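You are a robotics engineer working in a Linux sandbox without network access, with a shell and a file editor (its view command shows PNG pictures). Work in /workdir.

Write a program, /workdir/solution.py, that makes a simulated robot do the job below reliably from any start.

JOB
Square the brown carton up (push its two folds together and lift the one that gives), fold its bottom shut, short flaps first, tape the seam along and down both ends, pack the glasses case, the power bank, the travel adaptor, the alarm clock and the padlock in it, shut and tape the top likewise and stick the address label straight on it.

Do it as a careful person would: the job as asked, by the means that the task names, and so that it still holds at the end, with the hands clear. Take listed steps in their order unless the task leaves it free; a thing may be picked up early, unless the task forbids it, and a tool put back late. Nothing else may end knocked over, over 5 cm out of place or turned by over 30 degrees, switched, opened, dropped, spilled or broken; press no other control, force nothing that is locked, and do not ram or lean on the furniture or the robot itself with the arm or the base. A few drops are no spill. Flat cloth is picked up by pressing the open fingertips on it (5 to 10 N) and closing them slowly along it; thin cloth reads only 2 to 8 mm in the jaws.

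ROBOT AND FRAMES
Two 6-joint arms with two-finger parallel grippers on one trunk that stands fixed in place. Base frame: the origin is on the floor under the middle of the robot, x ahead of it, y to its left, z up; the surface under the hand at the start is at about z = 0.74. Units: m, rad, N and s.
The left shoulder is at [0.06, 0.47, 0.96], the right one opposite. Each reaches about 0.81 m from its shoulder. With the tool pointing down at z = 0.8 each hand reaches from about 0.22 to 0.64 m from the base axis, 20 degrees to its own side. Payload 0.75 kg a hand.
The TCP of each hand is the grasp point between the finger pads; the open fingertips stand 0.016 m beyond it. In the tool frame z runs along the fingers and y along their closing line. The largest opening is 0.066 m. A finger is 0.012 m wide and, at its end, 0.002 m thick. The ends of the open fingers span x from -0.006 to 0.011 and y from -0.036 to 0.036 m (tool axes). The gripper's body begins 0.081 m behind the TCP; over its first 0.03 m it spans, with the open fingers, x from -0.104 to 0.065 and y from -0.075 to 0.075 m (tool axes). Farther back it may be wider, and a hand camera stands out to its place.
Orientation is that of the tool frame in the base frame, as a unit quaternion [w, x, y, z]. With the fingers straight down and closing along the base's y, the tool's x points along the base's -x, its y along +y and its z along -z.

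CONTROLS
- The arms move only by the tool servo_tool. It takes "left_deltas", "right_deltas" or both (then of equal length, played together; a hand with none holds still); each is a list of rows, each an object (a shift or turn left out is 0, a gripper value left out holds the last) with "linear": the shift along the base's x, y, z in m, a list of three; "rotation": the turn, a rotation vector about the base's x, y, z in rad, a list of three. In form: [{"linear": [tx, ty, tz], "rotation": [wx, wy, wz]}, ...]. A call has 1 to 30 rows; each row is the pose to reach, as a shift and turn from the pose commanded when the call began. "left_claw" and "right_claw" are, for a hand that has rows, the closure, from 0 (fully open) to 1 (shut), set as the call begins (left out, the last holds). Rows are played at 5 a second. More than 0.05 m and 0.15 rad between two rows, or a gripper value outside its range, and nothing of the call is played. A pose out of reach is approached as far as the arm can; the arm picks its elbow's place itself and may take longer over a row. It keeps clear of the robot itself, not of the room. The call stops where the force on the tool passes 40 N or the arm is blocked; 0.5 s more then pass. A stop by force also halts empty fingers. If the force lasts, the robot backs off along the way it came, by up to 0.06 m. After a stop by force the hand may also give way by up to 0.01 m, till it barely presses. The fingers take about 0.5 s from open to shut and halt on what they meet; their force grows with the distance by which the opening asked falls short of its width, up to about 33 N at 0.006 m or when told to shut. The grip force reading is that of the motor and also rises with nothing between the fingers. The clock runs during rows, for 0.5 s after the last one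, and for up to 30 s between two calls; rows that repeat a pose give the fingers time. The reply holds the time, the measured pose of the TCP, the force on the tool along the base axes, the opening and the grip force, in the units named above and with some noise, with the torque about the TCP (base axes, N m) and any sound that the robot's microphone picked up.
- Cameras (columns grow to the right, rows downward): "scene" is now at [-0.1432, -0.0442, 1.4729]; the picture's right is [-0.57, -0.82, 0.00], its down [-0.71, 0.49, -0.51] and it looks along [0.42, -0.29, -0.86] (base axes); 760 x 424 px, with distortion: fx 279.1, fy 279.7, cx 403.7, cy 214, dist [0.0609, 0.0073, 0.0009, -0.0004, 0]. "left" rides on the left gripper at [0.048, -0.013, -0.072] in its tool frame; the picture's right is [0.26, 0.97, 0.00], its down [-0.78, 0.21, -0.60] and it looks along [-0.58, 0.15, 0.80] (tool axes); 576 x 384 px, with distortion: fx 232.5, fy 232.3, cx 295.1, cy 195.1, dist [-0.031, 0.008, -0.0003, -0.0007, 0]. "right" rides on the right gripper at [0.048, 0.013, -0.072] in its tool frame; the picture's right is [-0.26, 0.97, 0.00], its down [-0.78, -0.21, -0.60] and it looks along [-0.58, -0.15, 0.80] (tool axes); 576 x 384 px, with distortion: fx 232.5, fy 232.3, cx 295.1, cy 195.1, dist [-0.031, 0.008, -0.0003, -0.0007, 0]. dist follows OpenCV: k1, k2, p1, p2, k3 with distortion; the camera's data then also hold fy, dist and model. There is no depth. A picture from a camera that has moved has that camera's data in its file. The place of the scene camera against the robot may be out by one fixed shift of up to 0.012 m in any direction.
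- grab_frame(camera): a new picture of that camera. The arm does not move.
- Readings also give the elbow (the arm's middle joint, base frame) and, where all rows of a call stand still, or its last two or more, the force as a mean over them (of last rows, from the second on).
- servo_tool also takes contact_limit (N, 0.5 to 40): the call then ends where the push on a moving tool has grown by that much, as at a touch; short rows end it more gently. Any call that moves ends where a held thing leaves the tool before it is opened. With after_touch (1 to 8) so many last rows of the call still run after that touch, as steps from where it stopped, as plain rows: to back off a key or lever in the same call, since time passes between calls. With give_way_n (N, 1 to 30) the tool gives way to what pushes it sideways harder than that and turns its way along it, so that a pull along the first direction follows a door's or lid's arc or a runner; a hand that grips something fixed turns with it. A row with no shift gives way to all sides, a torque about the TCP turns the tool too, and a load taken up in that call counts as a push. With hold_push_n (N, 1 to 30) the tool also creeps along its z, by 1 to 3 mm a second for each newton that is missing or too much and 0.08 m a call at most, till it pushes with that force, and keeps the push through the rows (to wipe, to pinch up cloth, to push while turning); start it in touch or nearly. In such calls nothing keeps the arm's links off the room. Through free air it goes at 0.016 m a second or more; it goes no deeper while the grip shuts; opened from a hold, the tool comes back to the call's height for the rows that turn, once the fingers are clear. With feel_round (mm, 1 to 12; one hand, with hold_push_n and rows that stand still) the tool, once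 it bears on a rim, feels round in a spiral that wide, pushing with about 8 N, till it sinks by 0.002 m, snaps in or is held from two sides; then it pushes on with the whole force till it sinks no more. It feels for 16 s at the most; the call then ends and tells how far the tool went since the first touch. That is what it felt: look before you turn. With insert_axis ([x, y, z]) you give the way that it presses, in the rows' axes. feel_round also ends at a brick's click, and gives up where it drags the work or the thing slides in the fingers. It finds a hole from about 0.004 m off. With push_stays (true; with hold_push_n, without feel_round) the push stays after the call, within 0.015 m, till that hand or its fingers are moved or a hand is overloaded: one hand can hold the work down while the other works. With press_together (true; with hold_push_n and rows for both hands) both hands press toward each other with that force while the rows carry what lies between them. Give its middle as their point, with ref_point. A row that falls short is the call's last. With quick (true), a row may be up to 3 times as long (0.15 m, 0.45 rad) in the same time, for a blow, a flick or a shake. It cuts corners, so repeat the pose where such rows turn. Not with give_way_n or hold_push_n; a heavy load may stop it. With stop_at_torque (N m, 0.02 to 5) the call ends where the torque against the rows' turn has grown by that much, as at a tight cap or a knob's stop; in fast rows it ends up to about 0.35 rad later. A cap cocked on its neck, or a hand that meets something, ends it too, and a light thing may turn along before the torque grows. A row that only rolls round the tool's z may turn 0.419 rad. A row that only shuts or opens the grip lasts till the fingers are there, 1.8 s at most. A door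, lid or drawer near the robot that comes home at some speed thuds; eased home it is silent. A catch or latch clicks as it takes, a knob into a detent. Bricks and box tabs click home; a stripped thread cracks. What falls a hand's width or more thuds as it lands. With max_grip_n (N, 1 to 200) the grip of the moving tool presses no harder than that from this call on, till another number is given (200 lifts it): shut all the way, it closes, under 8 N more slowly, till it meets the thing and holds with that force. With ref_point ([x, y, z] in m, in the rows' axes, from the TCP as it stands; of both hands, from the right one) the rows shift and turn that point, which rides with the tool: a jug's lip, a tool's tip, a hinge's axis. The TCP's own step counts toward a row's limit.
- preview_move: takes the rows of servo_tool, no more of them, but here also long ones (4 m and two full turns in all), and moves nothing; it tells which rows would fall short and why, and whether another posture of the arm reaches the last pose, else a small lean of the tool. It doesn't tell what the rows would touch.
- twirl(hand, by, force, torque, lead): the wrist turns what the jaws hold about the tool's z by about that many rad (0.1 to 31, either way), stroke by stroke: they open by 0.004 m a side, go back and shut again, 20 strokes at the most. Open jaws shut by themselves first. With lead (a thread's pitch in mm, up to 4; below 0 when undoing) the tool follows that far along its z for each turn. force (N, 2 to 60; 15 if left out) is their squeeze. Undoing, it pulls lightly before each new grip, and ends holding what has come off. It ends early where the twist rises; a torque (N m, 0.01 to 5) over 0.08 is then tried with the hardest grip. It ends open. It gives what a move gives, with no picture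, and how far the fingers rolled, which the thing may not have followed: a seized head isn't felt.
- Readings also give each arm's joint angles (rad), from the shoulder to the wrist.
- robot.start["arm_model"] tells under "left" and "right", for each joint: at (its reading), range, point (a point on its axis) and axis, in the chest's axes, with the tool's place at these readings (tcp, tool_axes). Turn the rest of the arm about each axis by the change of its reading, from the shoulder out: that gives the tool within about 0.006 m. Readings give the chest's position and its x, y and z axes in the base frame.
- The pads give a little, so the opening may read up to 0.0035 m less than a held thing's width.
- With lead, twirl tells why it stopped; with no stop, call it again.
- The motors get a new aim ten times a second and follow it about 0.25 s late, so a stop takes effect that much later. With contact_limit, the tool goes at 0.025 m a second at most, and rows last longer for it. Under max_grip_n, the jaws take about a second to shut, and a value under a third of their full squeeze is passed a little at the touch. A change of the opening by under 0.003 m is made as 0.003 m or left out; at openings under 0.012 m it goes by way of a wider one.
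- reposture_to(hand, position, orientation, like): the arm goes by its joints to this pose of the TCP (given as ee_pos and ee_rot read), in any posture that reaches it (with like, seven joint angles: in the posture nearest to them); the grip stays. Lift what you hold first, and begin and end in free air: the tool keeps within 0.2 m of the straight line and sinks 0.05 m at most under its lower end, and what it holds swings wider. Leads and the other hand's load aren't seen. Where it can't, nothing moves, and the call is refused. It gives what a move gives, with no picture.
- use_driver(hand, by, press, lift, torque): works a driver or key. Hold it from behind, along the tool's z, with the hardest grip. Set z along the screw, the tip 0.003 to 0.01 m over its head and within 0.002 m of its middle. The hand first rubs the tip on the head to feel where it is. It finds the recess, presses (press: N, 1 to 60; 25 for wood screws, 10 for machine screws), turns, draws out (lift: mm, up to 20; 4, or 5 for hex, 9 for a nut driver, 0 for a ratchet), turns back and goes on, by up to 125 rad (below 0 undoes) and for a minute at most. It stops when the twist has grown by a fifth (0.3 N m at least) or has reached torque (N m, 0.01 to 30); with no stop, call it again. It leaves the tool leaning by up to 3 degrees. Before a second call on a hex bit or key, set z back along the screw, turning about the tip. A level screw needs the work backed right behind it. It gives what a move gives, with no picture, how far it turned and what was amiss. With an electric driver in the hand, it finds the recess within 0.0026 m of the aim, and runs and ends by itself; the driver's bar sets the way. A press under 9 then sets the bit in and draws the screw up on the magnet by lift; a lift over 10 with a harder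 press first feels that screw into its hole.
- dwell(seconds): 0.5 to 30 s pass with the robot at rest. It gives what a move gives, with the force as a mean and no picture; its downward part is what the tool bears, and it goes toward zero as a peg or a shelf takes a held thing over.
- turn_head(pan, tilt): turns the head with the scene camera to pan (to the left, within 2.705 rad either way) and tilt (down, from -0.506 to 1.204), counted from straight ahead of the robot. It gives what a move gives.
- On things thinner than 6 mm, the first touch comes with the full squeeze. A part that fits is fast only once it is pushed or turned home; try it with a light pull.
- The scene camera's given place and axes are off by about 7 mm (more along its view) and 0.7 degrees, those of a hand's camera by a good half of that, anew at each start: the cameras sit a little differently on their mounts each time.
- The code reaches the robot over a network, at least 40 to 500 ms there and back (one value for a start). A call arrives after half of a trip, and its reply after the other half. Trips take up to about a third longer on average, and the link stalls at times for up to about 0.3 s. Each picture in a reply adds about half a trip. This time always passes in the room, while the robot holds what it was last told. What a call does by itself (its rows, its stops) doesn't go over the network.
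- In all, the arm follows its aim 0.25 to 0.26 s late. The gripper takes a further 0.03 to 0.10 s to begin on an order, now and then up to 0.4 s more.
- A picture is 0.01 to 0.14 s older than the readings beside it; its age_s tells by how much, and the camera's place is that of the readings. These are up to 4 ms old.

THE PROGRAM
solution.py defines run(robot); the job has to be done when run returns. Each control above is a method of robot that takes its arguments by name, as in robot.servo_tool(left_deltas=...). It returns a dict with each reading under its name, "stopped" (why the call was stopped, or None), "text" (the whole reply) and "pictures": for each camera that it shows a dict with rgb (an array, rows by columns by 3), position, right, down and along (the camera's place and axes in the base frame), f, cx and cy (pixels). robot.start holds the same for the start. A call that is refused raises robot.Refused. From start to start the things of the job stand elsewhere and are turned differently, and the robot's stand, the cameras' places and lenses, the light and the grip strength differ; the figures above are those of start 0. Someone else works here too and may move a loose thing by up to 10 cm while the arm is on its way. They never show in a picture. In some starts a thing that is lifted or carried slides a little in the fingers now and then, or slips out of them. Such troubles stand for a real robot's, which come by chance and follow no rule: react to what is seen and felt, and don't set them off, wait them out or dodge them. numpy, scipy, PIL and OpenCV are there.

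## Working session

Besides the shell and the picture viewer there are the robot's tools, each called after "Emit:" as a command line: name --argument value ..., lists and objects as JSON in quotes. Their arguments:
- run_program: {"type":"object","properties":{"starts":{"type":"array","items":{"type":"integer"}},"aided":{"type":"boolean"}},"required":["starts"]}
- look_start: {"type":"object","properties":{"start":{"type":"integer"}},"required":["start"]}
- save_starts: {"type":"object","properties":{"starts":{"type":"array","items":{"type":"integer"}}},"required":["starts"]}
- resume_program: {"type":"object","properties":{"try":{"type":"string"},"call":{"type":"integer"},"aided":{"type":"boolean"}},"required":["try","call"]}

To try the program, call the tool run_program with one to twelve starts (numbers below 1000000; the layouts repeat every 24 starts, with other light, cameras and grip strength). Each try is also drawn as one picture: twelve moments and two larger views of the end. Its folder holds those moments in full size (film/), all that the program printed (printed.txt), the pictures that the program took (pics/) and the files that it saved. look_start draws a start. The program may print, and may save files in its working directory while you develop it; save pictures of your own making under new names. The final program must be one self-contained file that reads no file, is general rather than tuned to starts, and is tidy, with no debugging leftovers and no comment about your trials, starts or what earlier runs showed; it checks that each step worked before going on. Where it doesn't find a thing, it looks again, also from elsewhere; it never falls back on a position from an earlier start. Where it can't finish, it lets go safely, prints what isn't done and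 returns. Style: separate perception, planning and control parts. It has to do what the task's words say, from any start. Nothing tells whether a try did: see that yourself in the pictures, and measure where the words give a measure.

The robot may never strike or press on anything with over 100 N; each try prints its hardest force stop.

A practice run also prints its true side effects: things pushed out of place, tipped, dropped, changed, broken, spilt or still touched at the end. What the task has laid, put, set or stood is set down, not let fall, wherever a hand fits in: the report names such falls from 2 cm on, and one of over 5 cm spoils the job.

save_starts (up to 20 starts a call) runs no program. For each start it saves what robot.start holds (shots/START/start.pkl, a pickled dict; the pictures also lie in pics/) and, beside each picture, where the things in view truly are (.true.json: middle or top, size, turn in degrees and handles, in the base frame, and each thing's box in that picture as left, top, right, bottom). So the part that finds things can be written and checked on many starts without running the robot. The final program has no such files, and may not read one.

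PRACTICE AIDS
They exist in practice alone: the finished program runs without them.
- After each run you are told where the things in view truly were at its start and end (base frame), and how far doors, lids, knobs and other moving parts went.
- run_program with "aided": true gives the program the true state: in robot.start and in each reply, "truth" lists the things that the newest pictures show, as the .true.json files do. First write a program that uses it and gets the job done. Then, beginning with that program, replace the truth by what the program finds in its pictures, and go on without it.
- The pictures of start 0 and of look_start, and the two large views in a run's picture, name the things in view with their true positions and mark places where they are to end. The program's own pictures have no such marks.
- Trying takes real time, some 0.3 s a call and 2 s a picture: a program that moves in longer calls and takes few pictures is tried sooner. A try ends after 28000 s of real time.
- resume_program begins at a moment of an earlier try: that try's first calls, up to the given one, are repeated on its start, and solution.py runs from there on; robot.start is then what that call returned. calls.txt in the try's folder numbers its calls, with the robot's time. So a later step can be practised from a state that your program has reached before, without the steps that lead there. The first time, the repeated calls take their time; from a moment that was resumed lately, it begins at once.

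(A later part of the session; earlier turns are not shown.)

```bash
cd /workdir; wc -l src/*.py; ls runs | tail -20; cat dev/build; cat dev/ev
```

```text
    25 src/00_head.py
   138 src/10_geometry.py
   129 src/20_arm.py
    98 src/25_things.py
   263 src/30_camera.py
    61 src/32_calibration.py
   172 src/34_finding.py
    91 src/40_route.py
   223 src/42_motions.py
   179 src/44_sites.py
   137 src/46_moving_items.py
   225 src/50_control.py
   114 src/55_bench.py
   226 src/60_job.py
   127 src/62_erecting.py
   141 src/64_shutting.py
   144 src/66_taping.py
    77 src/68_packing.py
    63 src/70_labelling.py
    31 src/90_run.py
  2664 total
104_start14
105_start14
106_start14
107_start14
108_start14
109_start14
110_start14
111_start14
111_start8
112_start14
112_start16
112_start3
113_start1
113_start2
113_start3
113_start4
113_start5
113_start6
113_start7
113_start8
#!/bin/bash
# dev/build : the final program ; dev/build dev : the dev script
cd /workdir
if [ "$1" = dev ]; then printf "import sys; sys.path.insert(0,'/workdir/dev')\nfrom core import *\ndef run(robot): whole(robot${2:+,$2})\n" > solution.py
else python3 - <<'P'
import glob
open('solution.py','w').write('\n\n\n'.join(open(f).read().strip('\n') for f in sorted(glob.glob('src/*.py')))+'\n')
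P
fi
#!/bin/bash
# dev/ev RUN : the events of whole runs
for d in /workdir/runs/$1*; do echo "== $(basename $d)"; grep -E '^[a-z_]+: |^FAILED|^DONE|^WHERE|^BARE|thud|crack|^STUCK|^STEP' $d/log.txt | sed -E 's/^STEP ([0-9]+) [a-z ]+ ([0-9]+) t=.*/<\1:\2>/; s/^ +>> //; s/^STUCK/ST/; s/  +/ /g; s/stopped in row [0-9]+ //; s/; the commanded.*//; s/\(the readings.*//; s/^BARE \[\]/B0/; s/^WHERE ([0-9]+) (Trouble|Stopped)/@\1/; s/(attempt|repeat|<genexpr>|move|play):[0-9]+ ?//g; s/^FAILED ([0-9]+).*/FAILED \1/; s/the force on the tool passed its limit at/F/' | cut -c1-${2:-130} | awk '{k=$0; if(k ~ /^@/) sub(/^@[0-9]+/,"",k); if(k ~ /^(ST|B)/ || seen[k]++<2) print}' | tr '\n' ' '; echo; done
```

```bash
cd /workdir; cat src/00_head.py src/10_geometry.py src/25_things.py src/42_motions.py
```

```text
"""Erect, pack, tape and label a carton with two arms.

Parts, in order: geometry, arm model, perception, planning, control, the job's steps.
Lengths are in m, forces in N; angles are in degrees, except joint angles and rotation vectors (rad).
"""
from collections import namedtuple
from contextlib import suppress
from functools import partial
from itertools import product

import cv2
import numpy as np
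from scipy.ndimage import minimum_filter
from scipy.sparse.csgraph import dijkstra
from scipy.spatial import ConvexHull, KDTree
from scipy.spatial.transform import Rotation

SIDES = ('left', 'right')
TABLE_Z = 0.74


class Trouble(Exception):
    """A step did not go as it should."""


# ======================================================================== geometry

X, Y, Z = np.eye(3)
ZERO = np.zeros(3)
rad, deg = np.radians, np.degrees
norm = np.linalg.norm


def vec(*values):
    return np.array(values, float)


def unit(v):
    return v / norm(v)


def sin(angle):
    return np.sin(rad(angle))


def cos(angle):
    return np.cos(rad(angle))


def wrap(angle, period=360):
    return (angle + period / 2) % period - period / 2


def heading(v):
    return deg(np.arctan2(v[1], v[0]))


def spin(rotvec):
    return Rotation.from_rotvec(rotvec).as_matrix()


def turn(axis, angle):
    return spin(axis * rad(angle))


def rotvec_of(R):
    return Rotation.from_matrix(R).as_rotvec()


def tool(head, pitch, roll=0):
    """Tool axes from the fingers' heading and pitch below level; at roll 0 the jaws close level."""
    return turn(Z, head) @ turn(Y, 90 + pitch) @ turn(Z, roll)


def shifted(pose, by):
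    return pose[0] + by, pose[1]


def separation(a, b, length, angle):
    """How far two poses lie apart, counted in this length or this angle (rad), whichever gives more."""
    return max(norm(b[0] - a[0]) / length, norm(rotvec_of(b[1] @ a[1].T)) / angle)


def between(a, b, fractions):
    """Poses at these fractions of the straight way from a to b."""
    turns = spin(np.outer(fractions, rotvec_of(b[1] @ a[1].T)))
    return [(a[0] + f * (b[0] - a[0]), T @ a[1]) for f, T in zip(fractions, turns)]


class Frame:
    """A level frame on the table: W is its first axis, U the one to the left of W."""

    def __init__(self, x, y, yaw):
        self.x, self.y, self.yaw = float(x), float(y), float(yaw)
        self.R = turn(Z, yaw)
        self.W, self.U = self.R[:, 0], self.R[:, 1]
        self.origin, self.numbers = vec(x, y, 0), vec(x, y, yaw)

    def at(self, w, u, z):
        return self.origin + self.R @ vec(w, u, z)

    def world(self, points):
        return self.origin + points @ self.R.T

    def local(self, points):
        return (points - self.origin) @ self.R

    def moved(self, w=0.0, u=0.0, yaw=0.0):
        return Frame(*self.at(w, u, 0)[:2], self.yaw + yaw)

    def pose(self, local):
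        """A pose given in this frame, in the base frame."""
        return self.world(local[0]), self.R @ local[1]

    def relative(self, pose):
        """A pose given in the base frame, in this frame."""
        return self.local(pose[0]), self.R.T @ pose[1]

    def poses(self, local):
        return [self.pose(pose) for pose in local]

    def gap(self, other):
        """Distance and turn to another frame."""
        return norm(self.origin - other.origin), abs(wrap(self.yaw - other.yaw))

    def __repr__(self):
        return f'({self.x:.4f}, {self.y:.4f}, {self.yaw:.1f})'


BASE = Frame(0, 0, 0)


class Block:
    """An upright box that stands in the arms' way."""

    def __init__(self, frame, w, u, z):
        low, high = np.array([w, u, z], float).T
        self.frame, self.centre, self.half = frame, (low + high) / 2, (high - low) / 2

    @property
    def corners(self):
        return self.frame.world(brick(*np.c_[self.centre - self.half, self.centre + self.half]))

    def distance(self, points):
        d = np.abs(self.frame.local(points) - self.centre) - self.half
        return norm(np.maximum(d, 0), axis=-1) + np.minimum(d.max(-1), 0)


def brick(x, y, z, rounding=0.0):
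    """Corner points of a box between these limits, with its edges rounded."""
    low, high = np.array([x, y, z], float).T
    signs = np.array(list(product((-1, 1), repeat=3)))
    corners = (low + high) / 2 + signs * ((high - low) / 2 - rounding)
    if not rounding:
        return corners
    bulge = np.array([unit(vec(*d)) for d in product((0, 1), repeat=3) if any(d)])
    return (corners[:, None] + rounding * signs[:, None] * bulge).reshape(-1, 3)


def drum(x, y, radius, z):
    return np.array([(x + radius * cos(a), y + radius * sin(a), end) for a in range(0, 360, 15) for end in z])


# ======================================================================== the things

BOARD = 0.0035
INNER_U, INNER_W = 0.25, 0.195                 # the carton's inside, along the seam and across it
HALF_U, HALF_W = (INNER_U + BOARD) / 2, (INNER_W + BOARD) / 2
HALF_HEIGHT, FLAP = 0.0485, 0.099
HIGH_TOP = 0.9363                              # the shut face while the carton stands on its open flaps
LOW_TOP = 0.8398                               # and while it stands on its shut bottom
FLOOR = TABLE_Z + 2 * BOARD
# places (u, depth under the top) that the tape has to cover, from the right end wall over the seam to the left one
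SEAM = np.array([(-0.1285, 0.031), (-0.1285, 0.012)] + [(u, 0) for u in np.linspace(-0.116, 0.116, 12)]
                + [(0.1285, 0.012), (0.1285, 0.031)])

Item = namedtuple('Item', 'length width height rounding')
ITEMS = {'glasses case': Item(0.14, 0.052, 0.034, 0.008), 'power bank': Item(0.092, 0.048, 0.022, 0.005),
         'travel adaptor': Item(0.048, 0.048, 0.038, 0.004), 'alarm clock': Item(0.056, 0.054, 0.025, 0.004),
         'padlock': Item(0.037, 0.038, 0.018, 0.002)}
SHACKLE = 0.027                                # how far it stands out of the padlock's body, along W

GUN_Z = 0.769                                  # the gun's middle plane while it lies on its side
GUN_MASS, GUN_CENTRE = 0.37, vec(0.03, 0, 0)
ROLLER, ROLLER_RADIUS = vec(0.143, -0.048, 0), 0.012
LABEL_Z, LABEL_LENGTH, LABEL_WIDTH = 0.815, 0.13, 0.092


def tube(shear, upper=(0, 0, 0, 0), lower=(0, 0, 0, 0)):
    """The carton's walls and flaps, with the tube's axis along z and the long walls along y.

    shear is the angle of the short walls (90 is square). The flaps' angles (0 is open, 90 shut, None left out)
    come in the order near, left, far, right.
    """
    across = INNER_W * vec(sin(shear), -cos(shear), 0)
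    ring = np.array([-INNER_U * Y, INNER_U * Y, INNER_U * Y + 2 * across, 2 * across - INNER_U * Y]) / 2 - across / 2
    panels = []
    for wall in range(4):
        a, b = ring[wall], ring[(wall + 1) % 4]
        along, half = unit(b - a), norm(b - a) / 2
        out = np.cross(Z, along)
        middle, hinge = (a + b + BOARD * out) / 2, HALF_HEIGHT - BOARD * (wall % 2)
        panels.append(middle + brick((-half, half), (-BOARD / 2, BOARD / 2), (-hinge, hinge)) @ [along, out, Z])
        for end, angle in ((Z, upper[wall]), (-Z, lower[wall])):
            if angle is not None:
                axes = [along, cos(angle) * out + sin(angle) * end, cos(angle) * end - sin(angle) * out]
                flap = brick((0.003 - half, half - 0.003), (-BOARD / 2, BOARD / 2), (0, FLAP))
                panels.append(middle + hinge * end + flap @ axes)
    return panels


def lying_carton(frame, shear):
    """The panels of the tube that lies on a long wall, whose middle is the frame's origin."""
    centre = vec(0, -INNER_W / 2 * cos(shear), TABLE_Z + BOARD + INNER_W / 2 * sin(shear))
    return [frame.world(centre + panel @ [Z, Y, -X]) for panel in tube(shear)]


def standing_carton(frame, top, upper=(0, 0, 0, 0), shear=90):
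    """The panels of the carton that stands round the frame's origin, with its upper creases below this top."""
    lower = (0, 0, 0, 0) if top == HIGH_TOP else (90, None, 90, None)
    return [frame.world(panel + (top - BOARD / 2 - HALF_HEIGHT) * Z) for panel in tube(shear, upper, lower)]


def open_carton_block(frame):
    return Block(frame, (-0.105, 0.105), (-0.132, 0.132), (0, LOW_TOP + FLAP + 0.005))


def item_solid(name):
    length, width, height, rounding = ITEMS[name]
    return brick((-length / 2, length / 2), (-width / 2, width / 2), (TABLE_Z, TABLE_Z + height), rounding)


def item_block(name, frame):
    length, width, height, _ = ITEMS[name]
    return Block(frame, (-length / 2, length / 2 + SHACKLE * (name == 'padlock')), (-width / 2, width / 2), (0, TABLE_Z + height))


def gun_solids():
    """The gun's handle and roll. Its x runs from handle to roll, its z along the roll's axis."""
    return [brick((-0.15, -0.025), (-0.028, -0.006), (-0.017, 0.017), 0.005), drum(0.04, 0.011, 0.055, (-0.024, 0.0245))]


def tape_solids():
    """The tape on the gun: the roll, the free span, and the turn round the roller."""
    span = np.array([(x, y + d, z) for x, y in ((0.0872, 0.035), (0.1323, -0.0534)) for d in (0, 0.001) for z in (-0.024, 0.024)])
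    return [gun_solids()[1], span, drum(*ROLLER[:2], ROLLER_RADIUS, (-0.024, 0.024))]


def gun_blocks(frame):
    return {'gun': Block(frame, (-0.02, 0.157), (-0.062, 0.066), (0, 0.797)),
            'gun handle': Block(frame, (-0.152, 0), (-0.03, -0.004), (0, 0.788))}


def label_solid(z):
    return brick((-LABEL_LENGTH / 2, LABEL_LENGTH / 2), (-LABEL_WIDTH / 2, LABEL_WIDTH / 2), (z, z + 0.0005))


def feeder_block(label):
    return Block(label, (-LABEL_LENGTH / 2, 0.08), (-0.06, 0.06), (0, LABEL_Z + 0.002))


# ======================================================================== planning: the hands' poses
#
# These poses are given in the carton's frame: x (W) points away from the robot, y (U) to the left along the seam.
# `end` is +1 for the left short side and -1 for the right; `side` is +1 for the far long side and -1 for the near.

END_OF = {'left': 1, 'right': -1}

# the tube's shear, the push that brings its folds together, and the push down on the fold that rises
SQUARING = ((2, 18, 0), (8, 18, 0), (14, 15, 1), (25, 10, 1.5), (45, 6, 2), (60, 6, 4), (75, 6, 7), (90, 4, 4),
            (105, 5, 6), (116, 3, 7))
# the carton's turn about U and the height of its middle, to stand it up and to turn it over
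STANDING_UP = ((0, 0.86), (25, 0.905), (50, 0.925), (75, 0.912), (90, 0.897), (90, 0.883))
TURNING_OVER = ((0, 0.897), (20, 0.928), (45, 0.938), (70, 0.932), (100, 0.905), (130, 0.888), (155, 0.865),
                (180, 0.83), (180, 0.805), (180, 0.785))
# The roller's u and height over the top, the gun's tilt, and its push along U and up: at the places where the tape is
# pressed on, one after the other, and on the ways through the air that lead to the first place of each face.
TAPE_PLACES = np.array([(-0.1405, -0.03, 50, 5, 0), (-0.1405, -0.005, 47, 5, 0.5)]
                       + [(u, 0.012, np.interp(u, (-0.115, -0.09, 0.02, 0.06, 0.115), (3, -6, -12, -18, -34)), 1.2, -4.5)
                          for u in np.clip(np.linspace(-0.118, 0.118, 12), -0.115, 0.115)]
                       + [(0.1405, -0.006, -63, -6.5, 0), (0.1405, -0.025, -63, -6.5, 0)])
TAPE_LEADS = {0: ((-0.16, 0.035, 35, 0, 0), (-0.16, -0.03, 50, 0, 0), (-0.146, -0.03, 50, 0, 0)),
              2: ((-0.145, 0, 40, 0, 1), (-0.141, 0.021, 25, 0, 0), (-0.116, 0.021, 6, 0.5, 0)),
              14: ((0.124, 0.02, -45, 0, 0), (0.148, 0.017, -58, 0, 0), (0.148, -0.006, -63, 0, 0))}
# each item's lane (far or near) and u in the carton, the end that the hand's camera faces, and the hand's tilt
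PLACES = {'glasses case': (-1, -0.043, -1, 0), 'power bank': (1, -0.068, -1, 8), 'travel adaptor': (1, 0.012, 1, 0),
          'alarm clock': (-1, 0.066, 1, 9), 'padlock': (1, 0.066, 1, 9)}
# the fingertips' place along the label, their height and their pitch as they lay it down, far end first
LAYING = ((-0.03, 0.125, 18), (-0.025, 0.08, 18), (-0.032, 0.055, 24), (-0.041, 0.03, 32), (-0.053, 0.006, 42))
LABEL_SPOT = Frame(-0.047, 0.012, -90)         # on the near flap, along the seam
GUN_GRIP = vec(-0.037, -0.017, -0.007)         # where the TCP lies in the gun's frame
GUN_LEAN, GUN_DROOP = 44, 50                   # the hand's lean toward the handle as it takes the gun, and once it hangs


def on_flat_carton(side, u, frame):
    """An open hand pressed on the flat carton; the farther off that lies, the more it leans toward its shoulder."""
    point = vec(-0.015, u, 0.751)
    reach = frame.world(point) - SHOULDER[side]
    return tip_at(point, tool(heading(reach) - frame.yaw, np.interp(norm(reach[:2]), (0.3, 0.45, 0.7), (85, 70, 42))))


def at_low_fold(back=0.0):
    """The left fingertips on the table against the flat carton's left fold."""
    return tip_at(vec(-0.02, 0.1255 + back, TABLE_Z + 0.002), tool(-68, 51, -90))


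LEFT_ASIDE = shifted(at_low_fold(0.08), 0.02 * Z)


def at_rising_fold(shear, back=0.0):
    """The right fingers overhanging the fold that rises."""
    point = vec(0, -0.1215 - 0.1965 * cos(shear) - back, 0.737 + 0.1965 * sin(shear))
    return tip_at(point, tool(90, np.interp(shear, (20, 70, 90, 130), (85, 120, 112, 95))), vec(-0.006, 0, 0.016))


def raising_fold(shear):
    """Past square the left hand's rail holds the wall back, so that the tube's foot slides to the right."""
    return at_rising_fold(shear, 0.12 * np.tan(rad(max(shear - 88, 0))))


def beside_lying(shear, end, gap=0.0):
    return shifted(standing_up(0, 0.84, end, gap), -0.125 / np.tan(rad(shear)) * Y)


def standing_up(angle, z, end, gap=0.0):
    """An open hand on a short wall of the tube, which has been turned up by an angle."""
    T = turn(Y, angle)
    return tip_at(z * Z + T @ vec(0, end * (HALF_U + gap), 0.025), T @ tool(-90 * end, 0, 90 * (end > 0)))


def turning_over(angle, z, end, gap=0.0):
    """An open hand on a short wall; it comes from above before the turn and after it."""
    pitch = np.interp(angle, (0, 45, 120, 180), (-22, 0, 0, 25))
    return tip_at(vec(0, end * (HALF_U + BOARD / 2 + gap), z), turn(Y, 180 - angle) @ tool(-90 * end, pitch))


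def beside_standing(top, end, gap=0.0):
    """An open hand on a short wall of the standing carton. The pads grip only with their end or their +x edge."""
    depth, R = (0.02, tool(-90, 0)) if end > 0 else (0.025, turn(Y, -15) @ tool(90, 46, 180))
    return tip_at(vec(0, end * (HALF_U + BOARD / 2 + gap), top - depth), R)


def flap_axes(outward, angle):
    """The directions along a flap that is folded in by an angle, and out of its outer face."""
    return cos(angle) * Z - sin(angle) * outward, cos(angle) * outward + sin(angle) * Z


def on_short_flap(end, angle, top, gap=0.0):
    along, out = flap_axes(end * Y, angle)
    point = vec(0, end * HALF_U, top - 1.5 * BOARD) + 0.06 * along + (0.005 + gap) * out
    return tip_at(point, tool(-90 * end, np.interp(angle, (100, 125), (29 if end > 0 else 42, 53))))


def fork(top, height, u=0.0):
    """The open right hand over the gap between the short flaps, with a fingertip for each."""
    return tip_at(vec(-0.005, u, top - BOARD + height), tool(0, 76))


def on_long_flap(side, angle, top, radius, u, gap):
    along, out = flap_axes(side * X, angle)
    return vec(side * HALF_W, u, top - BOARD / 2) + radius * along + gap * out


def pinching(side, angle, top, u=0.103):
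    """The left hand's hold on a long flap's left corner."""
    return tip_at(on_long_flap(side, angle, top, 0.08, u, 0), turn(Y, -side * angle) @ tool(-90, 12))


def pressing_near_flap(angle, top, gap=0.0):
    return tip_at(on_long_flap(-1, angle, top, 0.06, -0.02, 0.005 + gap), tool(0, 60))


def straddling(angle, top, gap=0.0):
    """The open left hand's far finger on the far flap; at 90 degrees it has a finger on each side of the seam."""
    point = on_long_flap(1, angle, top, np.interp(angle, (40, 90), (0.075, 0.066)), 0.052, 0.005 + gap)
    return tip_at(point - 0.0335 * X, tool(-90, 20))


def anchoring(top, gap=0.0):
    """The left hand on the far left corner, out of the gun's way."""
    return tip_at(vec(0.088, 0.112, top + 0.002 + gap), tool(-116, 18))


def holding_way(top, angle=37):
    """All that the left hand does while the seam is taped, from beside the far flap at this angle on."""
    return [shifted(straddling(angle, top, 0.025), 0.06 * Y + 0.02 * Z), straddling(angle, top, 0.025), straddling(angle, top),
            straddling(90, top), anchoring(top, 0.02), anchoring(top)]


def grasping(yaw, pitch, lean, offset, back=0.0):
    """A hold on an item, in the item's frame; the jaws close across its length if yaw is 0 or 180."""
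    R = turn(Z, yaw) @ turn(X, lean) @ tool(0, pitch)
    point, _ = tip_at((TABLE_Z + 0.003 + 0.02 * abs(sin(lean))) * Z, R, vec(0.0037, 0, 0.016 * sin(pitch)))
    return point * (0, 0, 1) - (0.0037 * R[:, 0]) * (1, 1, 0) + offset * X + back * unit(Z - R[:, 2]), R


def on_item(name, head, pitch, gap=0.0):
    """The shut fingers on the middle of an item's top."""
    return tip_at((TABLE_Z + ITEMS[name].height + 0.001 + gap) * Z, tool(head, pitch))


def stowing(name):
    """The right hand's way from over the open carton down to an item's place; it leans to keep off the flaps."""
    lane, u, end, tilt = PLACES[name]
    R = turn(Y, -15 * lane) @ turn(X, tilt * end) @ tool(-90 * end, 90)
    entry = vec(0.024 * lane, end * (0.02 + 0.09 * sin(tilt)), FLOOR)
    point = vec(0.046 * lane, u, FLOOR + 0.028 + ITEMS[name].length / 4 * sin(tilt)) - 0.0037 * R[:, 0]
    return [(entry + 0.245 * Z, R), (entry + 0.08 * Z, R), (point + 0.045 * Z, R), (point, R)]


def gun_in_hand(lean):
    """The hand's axes in the gun's frame."""
    return tool(0, 90 - lean, 180)


def at_gun(lean=GUN_LEAN, back=0.0):
    """The hold on the gun that lies on the table, in its frame."""
    R = gun_in_hand(lean)
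    return GUN_GRIP + GUN_Z * Z + back * unit(1.5 * Z - R[:, 2]), R


def taping(u, height, tilt, top, lean=GUN_DROOP):
    """The pose that puts the gun's roller over the seam's line."""
    ahead = sin(tilt) * Y - cos(tilt) * Z
    gun = np.column_stack([ahead, np.cross(-X, ahead), -X])
    return vec(0, u, top + height) + gun @ (GUN_GRIP - ROLLER), gun @ gun_in_hand(lean)


def taping_way(top):
    return [taping(*step[:3], top) for number, place in enumerate(TAPE_PLACES) for step in (*TAPE_LEADS.get(number, ()), place)]


def tape_lead(number):
    """The steps that bring the roller from high over the seam to a place where a strip begins."""
    u, _, tilt, _, _ = TAPE_PLACES[number]
    face = max(first for first in TAPE_LEADS if first <= number)
    over = np.clip(u, -0.11, 0.11), 0.05, np.clip(tilt, -30, 15), 0, 0
    return [over, *([(u, 0.021, tilt, 0, 0)] if face == 2 else TAPE_LEADS[face])]


def tape_cut(number):
    """The steps that tip the blade into the tape and draw the gun away, after the last place of a strip."""
    u, height, tilt, _, _ = TAPE_PLACES[number]
    out, tilt = (0.175 * np.sign(u) if height < 0 else u), np.clip(tilt, -30, 35)
    return [(out, height + 0.02 * (height > 0), tilt, 0, 0), (out, 0.06, tilt, 0, 0), (np.clip(u, -0.1, 0), 0.1, 0, 0, 0)]


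def on_label(skew, w, z, pitch, back=0.0):
    """The left hand's pinch on the label's near end, in the label's frame, with the fingers askew by an angle."""
    R = turn(Y, pitch) @ tool(skew, 0, -90)
    return tip_at(vec(w + 0.006 * sin(skew), -0.04 * sin(skew), z) - back * turn(Z, skew) @ X, R)


def peeling(skew):
    """The way to the label's end that stands over the feeder, and up with it."""
    return [on_label(skew, -0.047, LABEL_Z + z, 18, back) for z, back in ((0.03, 0.045), (0.003, 0.035), (0, 0), (0.13, 0))]


def laying(skew):
    return LABEL_SPOT.poses(on_label(skew, w, LOW_TOP + z, pitch) for w, z, pitch in LAYING)


def leaving_label(skew):
    return [shifted(laying(skew)[-1], vec(0, back, up)) for back, up in ((0.03, 0), (0.045, 0.003), (0.07, 0.03))]


def dabbing(point, gap=0.0):
    """The shut right fingers on a point of the shut top."""
    return tip_at(vec(*point[:2], LOW_TOP + 0.002 + gap), tool(15, 62))


def label_balls(skew):
    """A ball that fills the label as it hangs from the pinch, in the tool frame."""
    p, R = on_label(skew, 0, 0, 18)
    return np.r_[(vec(0.04, 0, -0.045) - p) @ R, 0.055][None]


def gun_balls():
    """Balls that fill the held gun, in the tool frame."""
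    balls = np.array([(0.04, 0.011, 0, 0.053), (0.105, -0.03, 0, 0.028), (0.135, -0.04, 0, 0.02), (-0.02, -0.017, 0, 0.022),
                      (-0.06, -0.017, 0, 0.02), (-0.1, -0.017, 0, 0.02), (-0.135, -0.017, 0, 0.02)])
    return np.c_[(balls[:, :3] - GUN_GRIP) @ gun_in_hand(GUN_DROOP), balls[:, 3]]
```

```bash
cd /workdir; cat src/44_sites.py src/62_erecting.py
```

```text
# ======================================================================== planning: where the carton is worked on

class Stage:
    """What one stage of the work needs: the hands' motions, and room and table for the carton, in its frame."""

    def __init__(self, motions, body, feet):
        self.motions = [(side, *stacked(filled_in(poses, 0.04, 0.16))) for side, poses in motions]
        self.body, self.feet = body, np.array([(w, u, TABLE_Z) for w, u in feet])

    def __add__(self, other):
        both = Stage([], np.r_[self.body, other.body], np.r_[self.feet, other.feet][:, :2])
        both.motions = self.motions + other.motions
        return both

    def rate(self, sites, table, blocks, floor=-0.5):
        """For sites (x, y, yaw), how well the stage can be done there: 1 is amply, 0 barely."""
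        R, origin = about(2, rad(sites[:, 2])), np.c_[sites[:, :2], np.zeros(len(sites))]
        feet = origin[:, None] + self.feet @ R.swapaxes(1, 2)
        score = -Block(BASE, table[:2], table[2:4], (0, 2)).distance(feet).max(1) / 0.02
        live = score > floor
        body = origin[live, None] + self.body @ R[live].swapaxes(1, 2)
        score[live] = np.minimum(score[live], np.min([block.distance(body).min(1) for block in blocks], 0) / 0.02)
        for clear in (False, True):
            for side, p, axes in self.motions:
                live = score > floor
                room, paths = best_postures(side, origin[live, None] + p @ R[live].swapaxes(1, 2), R[live, None] @ axes)
                rating = clearance(side, paths, hand_balls(), blocks).min(1) / 0.015 if clear else room / 0.15
                score[live] = np.minimum(score[live], rating)
        return score

    def swept(self, site):
        """Balls (x, y, z, radius) that the carton and the arms pass through at a site."""
        balls = [np.c_[site.world(self.body), np.full(len(self.body), 0.015)]]
        for side, p, axes in self.motions:
            centres, radii = arm_balls(side, best_postures(side, site.world(p), site.R @ axes)[1], hand_balls())
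            balls.append(np.c_[centres.reshape(-1, 3), np.tile(radii, len(centres))])
        return np.concatenate(balls)


def slab(w, u, z, step=0.03):
    """Points that fill a level rectangle."""
    ws, us = (np.linspace(low, high, int((high - low) / step) + 2) for low, high in (w, u))
    return np.array([(a, b, z) for a in ws for b in us])


FOOTPRINT = slab((-0.102, 0.102), (-0.129, 0.129), TABLE_Z + 0.01)
FLAT_PRINT = slab((-0.148, 0.148), (-0.32, 0.13), TABLE_Z + 0.01)
STANDING_FEET = ((-0.06, -0.12), (-0.06, 0.12))


def squaring_stage():
    rising = [at_rising_fold(2, 0.02)] + [raising_fold(shear) for shear, _, _ in SQUARING] + [at_rising_fold(140, 0.06)]
    motions = [('left', [shifted(at_low_fold(0.02), 0.04 * Z), at_low_fold(), LEFT_ASIDE]), ('right', rising)]
    motions += [(side, [shifted(standing_up(*step, end), -0.06 * Y) for step in ((0, 0.84),) + STANDING_UP[:2]])
                for side, end in END_OF.items()]
    return Stage(motions, FLAT_PRINT, ((-0.06, -0.32), (-0.06, 0.14)))


def standing_up_stage():
    return Stage([(side, [standing_up(*step, end) for step in STANDING_UP] + [standing_up(*STANDING_UP[-1], end, 0.03)])
                  for side, end in END_OF.items()], FOOTPRINT, STANDING_FEET)


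def closing_stage(top):
    motions = [(side, [on_short_flap(end, 0, top, 0.03)] + [on_short_flap(end, angle, top) for angle in (0, 60, most)])
               for side, end, most in (('left', 1, 100), ('right', -1, 118))]
    motions += [('left', [pinching(side, 0, top, 0.15)] + [pinching(side, angle, top) for angle in (0, 40, 78)])
                for side in (1, -1)]
    return Stage(motions + [('right', [fork(top, 0.1), fork(top, 0)])], FOOTPRINT, ((-0.07, -0.11), (-0.07, 0.11)))


def taping_stage(top):
    return Stage([('right', taping_way(top) + [taping(0.165, -0.037, -35, top)]), ('left', holding_way(top)),
                  ('right', [pressing_near_flap(40, top, 0.04), pressing_near_flap(90, top)])],
                 FOOTPRINT, ((-0.09, 0), (-0.03, 0.06)) if top == HIGH_TOP else ((-0.05, -0.02), (-0.04, 0.06)))


def gun_stage():
    return Stage([('right', [at_gun(back=0.08), at_gun(), at_gun(GUN_DROOP)])], slab((-0.15, 0.16), (-0.06, 0.06), GUN_Z), ())


def turning_stage():
    return Stage([(side, [turning_over(*TURNING_OVER[0], end, 0.03)] + [turning_over(*step, end) for step in TURNING_OVER])
                  for side, end in END_OF.items()], FOOTPRINT, STANDING_FEET)


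def packing_stage():
    return Stage([('right', stowing(name)) for name in ITEMS], FOOTPRINT, STANDING_FEET)


class LabellingStage(Stage):
    """The left hand comes to the label as far askew as it needs to, and the carton has to keep out of its way."""

    def __init__(self, label):
        options = {skew: best_postures('left', *stacked(filled_in(label.poses(peeling(skew))))) for skew in range(0, -45, -5)}
        self.skew = max(options, key=lambda skew: min(options[skew][0], 0.2) + skew / 400)
        self.at_feeder = arm_balls('left', options[self.skew][1], hand_balls(MAX_OPENING / 2))
        dabs = [dabbing(LABEL_SPOT.at(w, u, 0), gap) for w, u, gap in ((0.06, 0.03, 0.05), (0.06, 0.03, 0), (-0.06, -0.03, 0))]
        motions = [(side, [beside_standing(LOW_TOP, end, gap) for gap in (0.035, 0)]) for side, end in END_OF.items()]
        super().__init__(motions + [('left', laying(self.skew) + leaving_label(self.skew)), ('right', dabs)],
                         FOOTPRINT, STANDING_FEET)

    def rate(self, sites, table, blocks, floor=-0.5):
        score, (centres, radii) = super().rate(sites, table, blocks, floor), self.at_feeder
        for number in np.flatnonzero(score > floor):
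            carton = Block(Frame(*sites[number]), (-0.102, 0.102), (-0.129, 0.129), (0, LOW_TOP))
            score[number] = min(score[number], (carton.distance(centres) - radii).min() / 0.003)
        return score


SITES = np.stack(np.meshgrid(np.arange(0.3, 0.58, 0.01), np.arange(-0.42, -0.05, 0.015), np.arange(-10, 55, 4)), -1)


def choose_site(stage, table, blocks, near):
    """The best site for a stage, also if the carton is a little off it; among ample ones, the nearest to a frame."""
    sites = SITES.reshape(-1, 3)
    for floor in (0.3, -0.5, -9):
        score = np.maximum(stage.rate(sites, table, blocks, floor), floor).reshape(SITES.shape[:-1])
        if score.max() > floor + 0.5:
            break
    merit = np.minimum(score, 1) + np.minimum(minimum_filter(score, 3), 0.7)
    return Frame(*sites[np.argmax(merit.ravel() - 2 * norm((sites - near.numbers) * (1, 1, 0.003), axis=1))])


def plan_sites(table, blocks, flat, label):
    """For each stage of the work, the stage and a site that is near to the neighbouring stage's."""
    right_of_middle = Frame(0.42, -0.27, 25)
    plan = {}
    for name, stage, near in (('tape bottom', taping_stage(HIGH_TOP), right_of_middle),
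                              ('shut bottom', closing_stage(HIGH_TOP), 'tape bottom'),
                              ('stand up', standing_up_stage(), 'shut bottom'), ('square', squaring_stage(), flat),
                              ('turn over', turning_stage(), 'tape bottom'),
                              ('pack', turning_stage() + packing_stage(), Frame(0.42, -0.3, 12)),
                              ('tape top', taping_stage(LOW_TOP), right_of_middle),
                              ('shut top', closing_stage(LOW_TOP), 'tape top'), ('label', LabellingStage(label), 'tape top')):
        plan[name] = stage, choose_site(stage, table, blocks, plan[near][1] if near in plan else near)
    return plan


def frames_between(a, b, count):
    ends = np.array([a.numbers, (b.x, b.y, a.yaw + wrap(b.yaw - a.yaw))])
    return [Frame(*values) for values in np.linspace(*ends, count)]


def plan_slide(start, goal, body, table, blocks):
    """Frames along which a carton with these body points slides past the blocks."""
    halfway = frames_between(start, goal, 3)[1]

    def way(bend):
        middle = Frame(*(halfway.numbers + bend))
        return frames_between(start, middle, 4) + frames_between(middle, goal, 4)[1:]

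    def merit(bend):
        points = np.array([frame.world(body) for frame in way(bend)[1:]])
        room = min(min(block.distance(points).min() for block in blocks), halfway.x + bend[0] - table[0] - 0.05)
        return min(room, 0.02) - 0.05 * norm(bend * (1, 1, 0.003))

    swing = wrap(goal.yaw - start.yaw) / 2
    return way(max(np.array(list(product((0, -0.025, -0.05), (0, -0.03, 0.03), (0, -swing, swing)))), key=merit))


def plan_flat_slide(start, goal, table, blocks):
    """The legs of the flat carton's way, each as its frames and the hands' poses on it.

    One hand cannot turn the carton. It presses in the middle, and only brings it to where both hands reach it.
    """
    askew = Frame(goal.x, goal.y, start.yaw)
    both = {side: on_flat_carton(side, u, frames_between(askew, goal, 3)[1]) for side, u in zip(SIDES, (0.095, -0.17))}
    stage = Stage([(side, [shifted(pose, 0.04 * Z), pose]) for side, pose in both.items()], FLAT_PRINT, ((-0.05, -0.097),))
    shifts = np.array(list(product(np.arange(-0.05, 0.09, 0.01), np.arange(-0.06, 0.07, 0.01), [0])))
    merit = np.minimum(stage.rate(askew.numbers + shifts, table, blocks, -9), 1.2) - 5 * norm(shifts, axis=1)
    middle = Frame(*(askew.numbers + shifts[np.argmax(merit)]))
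    direct, first, second = (plan_slide(a, b, FLAT_PRINT, table, blocks) for a, b in ((start, goal), (start, middle), (middle, goal)))
    if start.gap(middle)[0] < 0.02 or all(best_postures('left', *stacked([frame.pose(shifted(both['left'], rise * Z)) for frame in direct]))[0] > 0.05
                                          for rise in (0, 0.04)):
        return [(direct, both)]
    return [(first, {'right': on_flat_carton('right', -0.03, first[3])}), (second, both)]


# ======================================================================== the job: erecting the carton

class Erecting(Preparation):
    """From the flat carton to a square tube that stands on the flaps of its top."""

    def suits(self, stage, enough=0.5, leniency=0.0):
        """Whether the carton lies well enough for a stage of the work."""
        stage, site = self.plan[stage]
        here, best = stage.rate(np.array([self.carton.numbers, site.numbers]), self.bench.table, self.bench.fixed_blocks(), -9)
        return here > min(enough, best - 0.3) - leniency

    def find_lying(self, shears=(2, 20, 40, 60, 80, 100, 125), slides=(0, -0.03)):
        """Look at the lying tube; gives its shear."""
        guesses = [(*self.carton.moved(u=u).numbers, shear) for shear in shears for u in slides]
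        return self.bench.fit_carton(lying_carton, guesses, (0.02, 0.02, 6, 12))[0]

    def find_flat(self):
        self.withdraw()
        frame = self.bench.find('carton', self.bench.look())
        if frame is None:
            raise Trouble('the flat carton is not to be seen')
        self.bench.note('carton', frame, lying_carton(frame, 2))

    def slide_flat(self):
        """Slide the flat carton to where both hands can work on its folds."""
        rig = self.rig
        for leniency in (0, 0, 0, 0.2, 0.4, 0.6):
            self.find_flat()
            if self.suits('square', 0.7, leniency):
                return
            frames, hands = self.flat_slide()[0]
            ways = {side: [frame.pose(pose) for frame in frames] for side, pose in hands.items()}
            for side, way in ways.items():
                rig.travel(side, shifted(way[0], 0.04 * Z), way, claw=0)
            rig.move(0.05, **{side: way[0] for side, way in ways.items()})
            rig.press(**dict.fromkeys(ways, -12 / len(ways) * Z))
            for side, way in ways.items():
                rig.arms[side].push = rig.arms[side].push + 4 / len(ways) * unit(way[-1][0] - way[0][0])
            rig.move(0.06, 0.25, **ways)
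            rig.press(**dict.fromkeys(ways, ZERO))
            self.bench.note('carton', frames[-1], lying_carton(frames[-1], 2))
            rig.move(0.1, **{side: shifted(way[-1], 0.05 * Z) for side, way in ways.items()})
        raise Trouble('the flat carton does not slide into place')

    def square(self):
        """Open the tube, and bend it past square until its creases have given enough for it to stay open."""
        effort = 1.0
        for _ in range(5):
            self.withdraw()
            shear = self.find_lying()
            if shear > 80:
                return
            if shear > 50 and not self.suits('square', 0):
                self.shift(self.plan['square'][1], partial(beside_lying, shear))
            elif self.raise_fold(shear, effort):
                self.overbend()
            else:
                effort += 0.15
        raise Trouble('the carton does not stay square')

    def raise_fold(self, shear, effort):
        """Push the folds together and lift the one that gives; whether the tube opened."""
        rig, frame = self.rig, self.carton
        steps = [(shear, np.interp(shear, *np.array(SQUARING).T[:2]), 0)] + [step for step in SQUARING if step[0] > shear + 3]
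        rising = frame.poses(raising_fold(step[0]) for step in steps)
        low, outside, beside = frame.poses([at_low_fold(), at_low_fold(0.02), at_rising_fold(shear, 0.02)])
        rig.travel('right', shifted(beside, 0.04 * Z), rising, claw=1)
        rig.travel('left', shifted(outside, 0.04 * Z), [low], claw=1)
        rig.left.push = -3 * Z
        rig.move(0.05, left=outside, right=beside)
        rig.move(0.03, left=low, right=rising[0])
        for (angle, together, down), last in zip(steps, steps[:1] + steps):
            together *= effort if angle < 20 else 1
            rig.left.push, rig.right.push = -together * frame.U - 3 * Z, together * frame.U - down * Z
            rig.move(0.05, left=low, right=frame.poses(raising_fold(a) for a in np.linspace(last[0], angle, 4)[1:]))
            if angle == 25 and self.find_lying((2, angle)) < 12:
                self.let_go()
                return False
        rig.left.push = ZERO
        rig.move(0.04, left=frame.pose(LEFT_ASIDE))
        return True

    def overbend(self):
        """Hold the tube far past square while its creases give, and let it come back slowly."""
        rig = self.rig
        self.find_lying((110, 125), (-0.03, -0.06))
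        frame = self.carton
        rig.right.push = 2 * frame.U - 7 * Z
        rig.move(0.03, right=frame.poses(at_rising_fold(angle) for angle in (125, 132, 139)))
        rig.wait(20)
        rig.right.push = -2 * Z
        rig.move(0.025, right=frame.poses(at_rising_fold(angle) for angle in (130, 120, 110)))
        rig.right.push = ZERO
        rig.move(0.015, right=frame.poses([at_rising_fold(100), at_rising_fold(90), at_rising_fold(90, 0.04)]))
        rig.move(0.08, right=shifted(rig.right.aim, 0.03 * Z))
        self.bench.note('carton', frame, lying_carton(frame, 60) + lying_carton(frame, 105))

    def shift(self, goal, hold):
        """Slide the carton to a frame between the open hands, whose poses are hold(end, gap)."""
        frames = plan_slide(self.carton, goal, FOOTPRINT, self.bench.table, self.bench.fixed_blocks())
        self.squeeze(frames, [hold] * len(frames), 7)

    def squeeze(self, frames, holds, force, lift=0.0, first=None):
        """Take the carton between the open hands and carry it through frames, each with its hold(end, gap)."""
        rig, first = self.rig, first or holds[0]
        ways = {side: [frame.pose(hold(end, 0)) for frame, hold in zip(frames, holds)] for side, end in END_OF.items()}
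        for side, end in END_OF.items():
            rig.travel(side, frames[0].pose(first(end, 0.035)), ways[side], claw=0)
        rig.move(0.04, **{side: frames[0].pose(first(end, 0)) for side, end in END_OF.items()})
        rig.press(**{side: lift * Z - force * end * frames[0].U for side, end in END_OF.items()})
        for number, frame in enumerate(frames):
            rig.left.push, rig.right.push = lift * Z - force * frame.U, lift * Z + force * frame.U
            rig.move(0.05, **{side: way[number] for side, way in ways.items()})
        rig.blocks['carton'].frame = self.bench.places['carton'] = frames[-1]
        rig.press(left=ZERO, right=ZERO)
        rig.move(0.04, **{side: frames[-1].pose(holds[-1](end, 0.035)) for side, end in END_OF.items()})

    def stand_up(self):
        """Squeeze the square tube between the open hands and turn it onto its end."""
        self.withdraw()
        shear = self.find_lying()
        frames = frames_between(self.carton.moved(u=-0.12 * cos(shear)), self.plan['stand up'][1], 4)
        holds = [partial(standing_up, *step) for step in STANDING_UP]
        self.squeeze(frames[:1] + frames + frames[-1:], holds, 10, 0.6, partial(standing_up, 0, 0.84))
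        self.bench.note('carton', frames[-1], standing_carton(frames[-1], HIGH_TOP))
```

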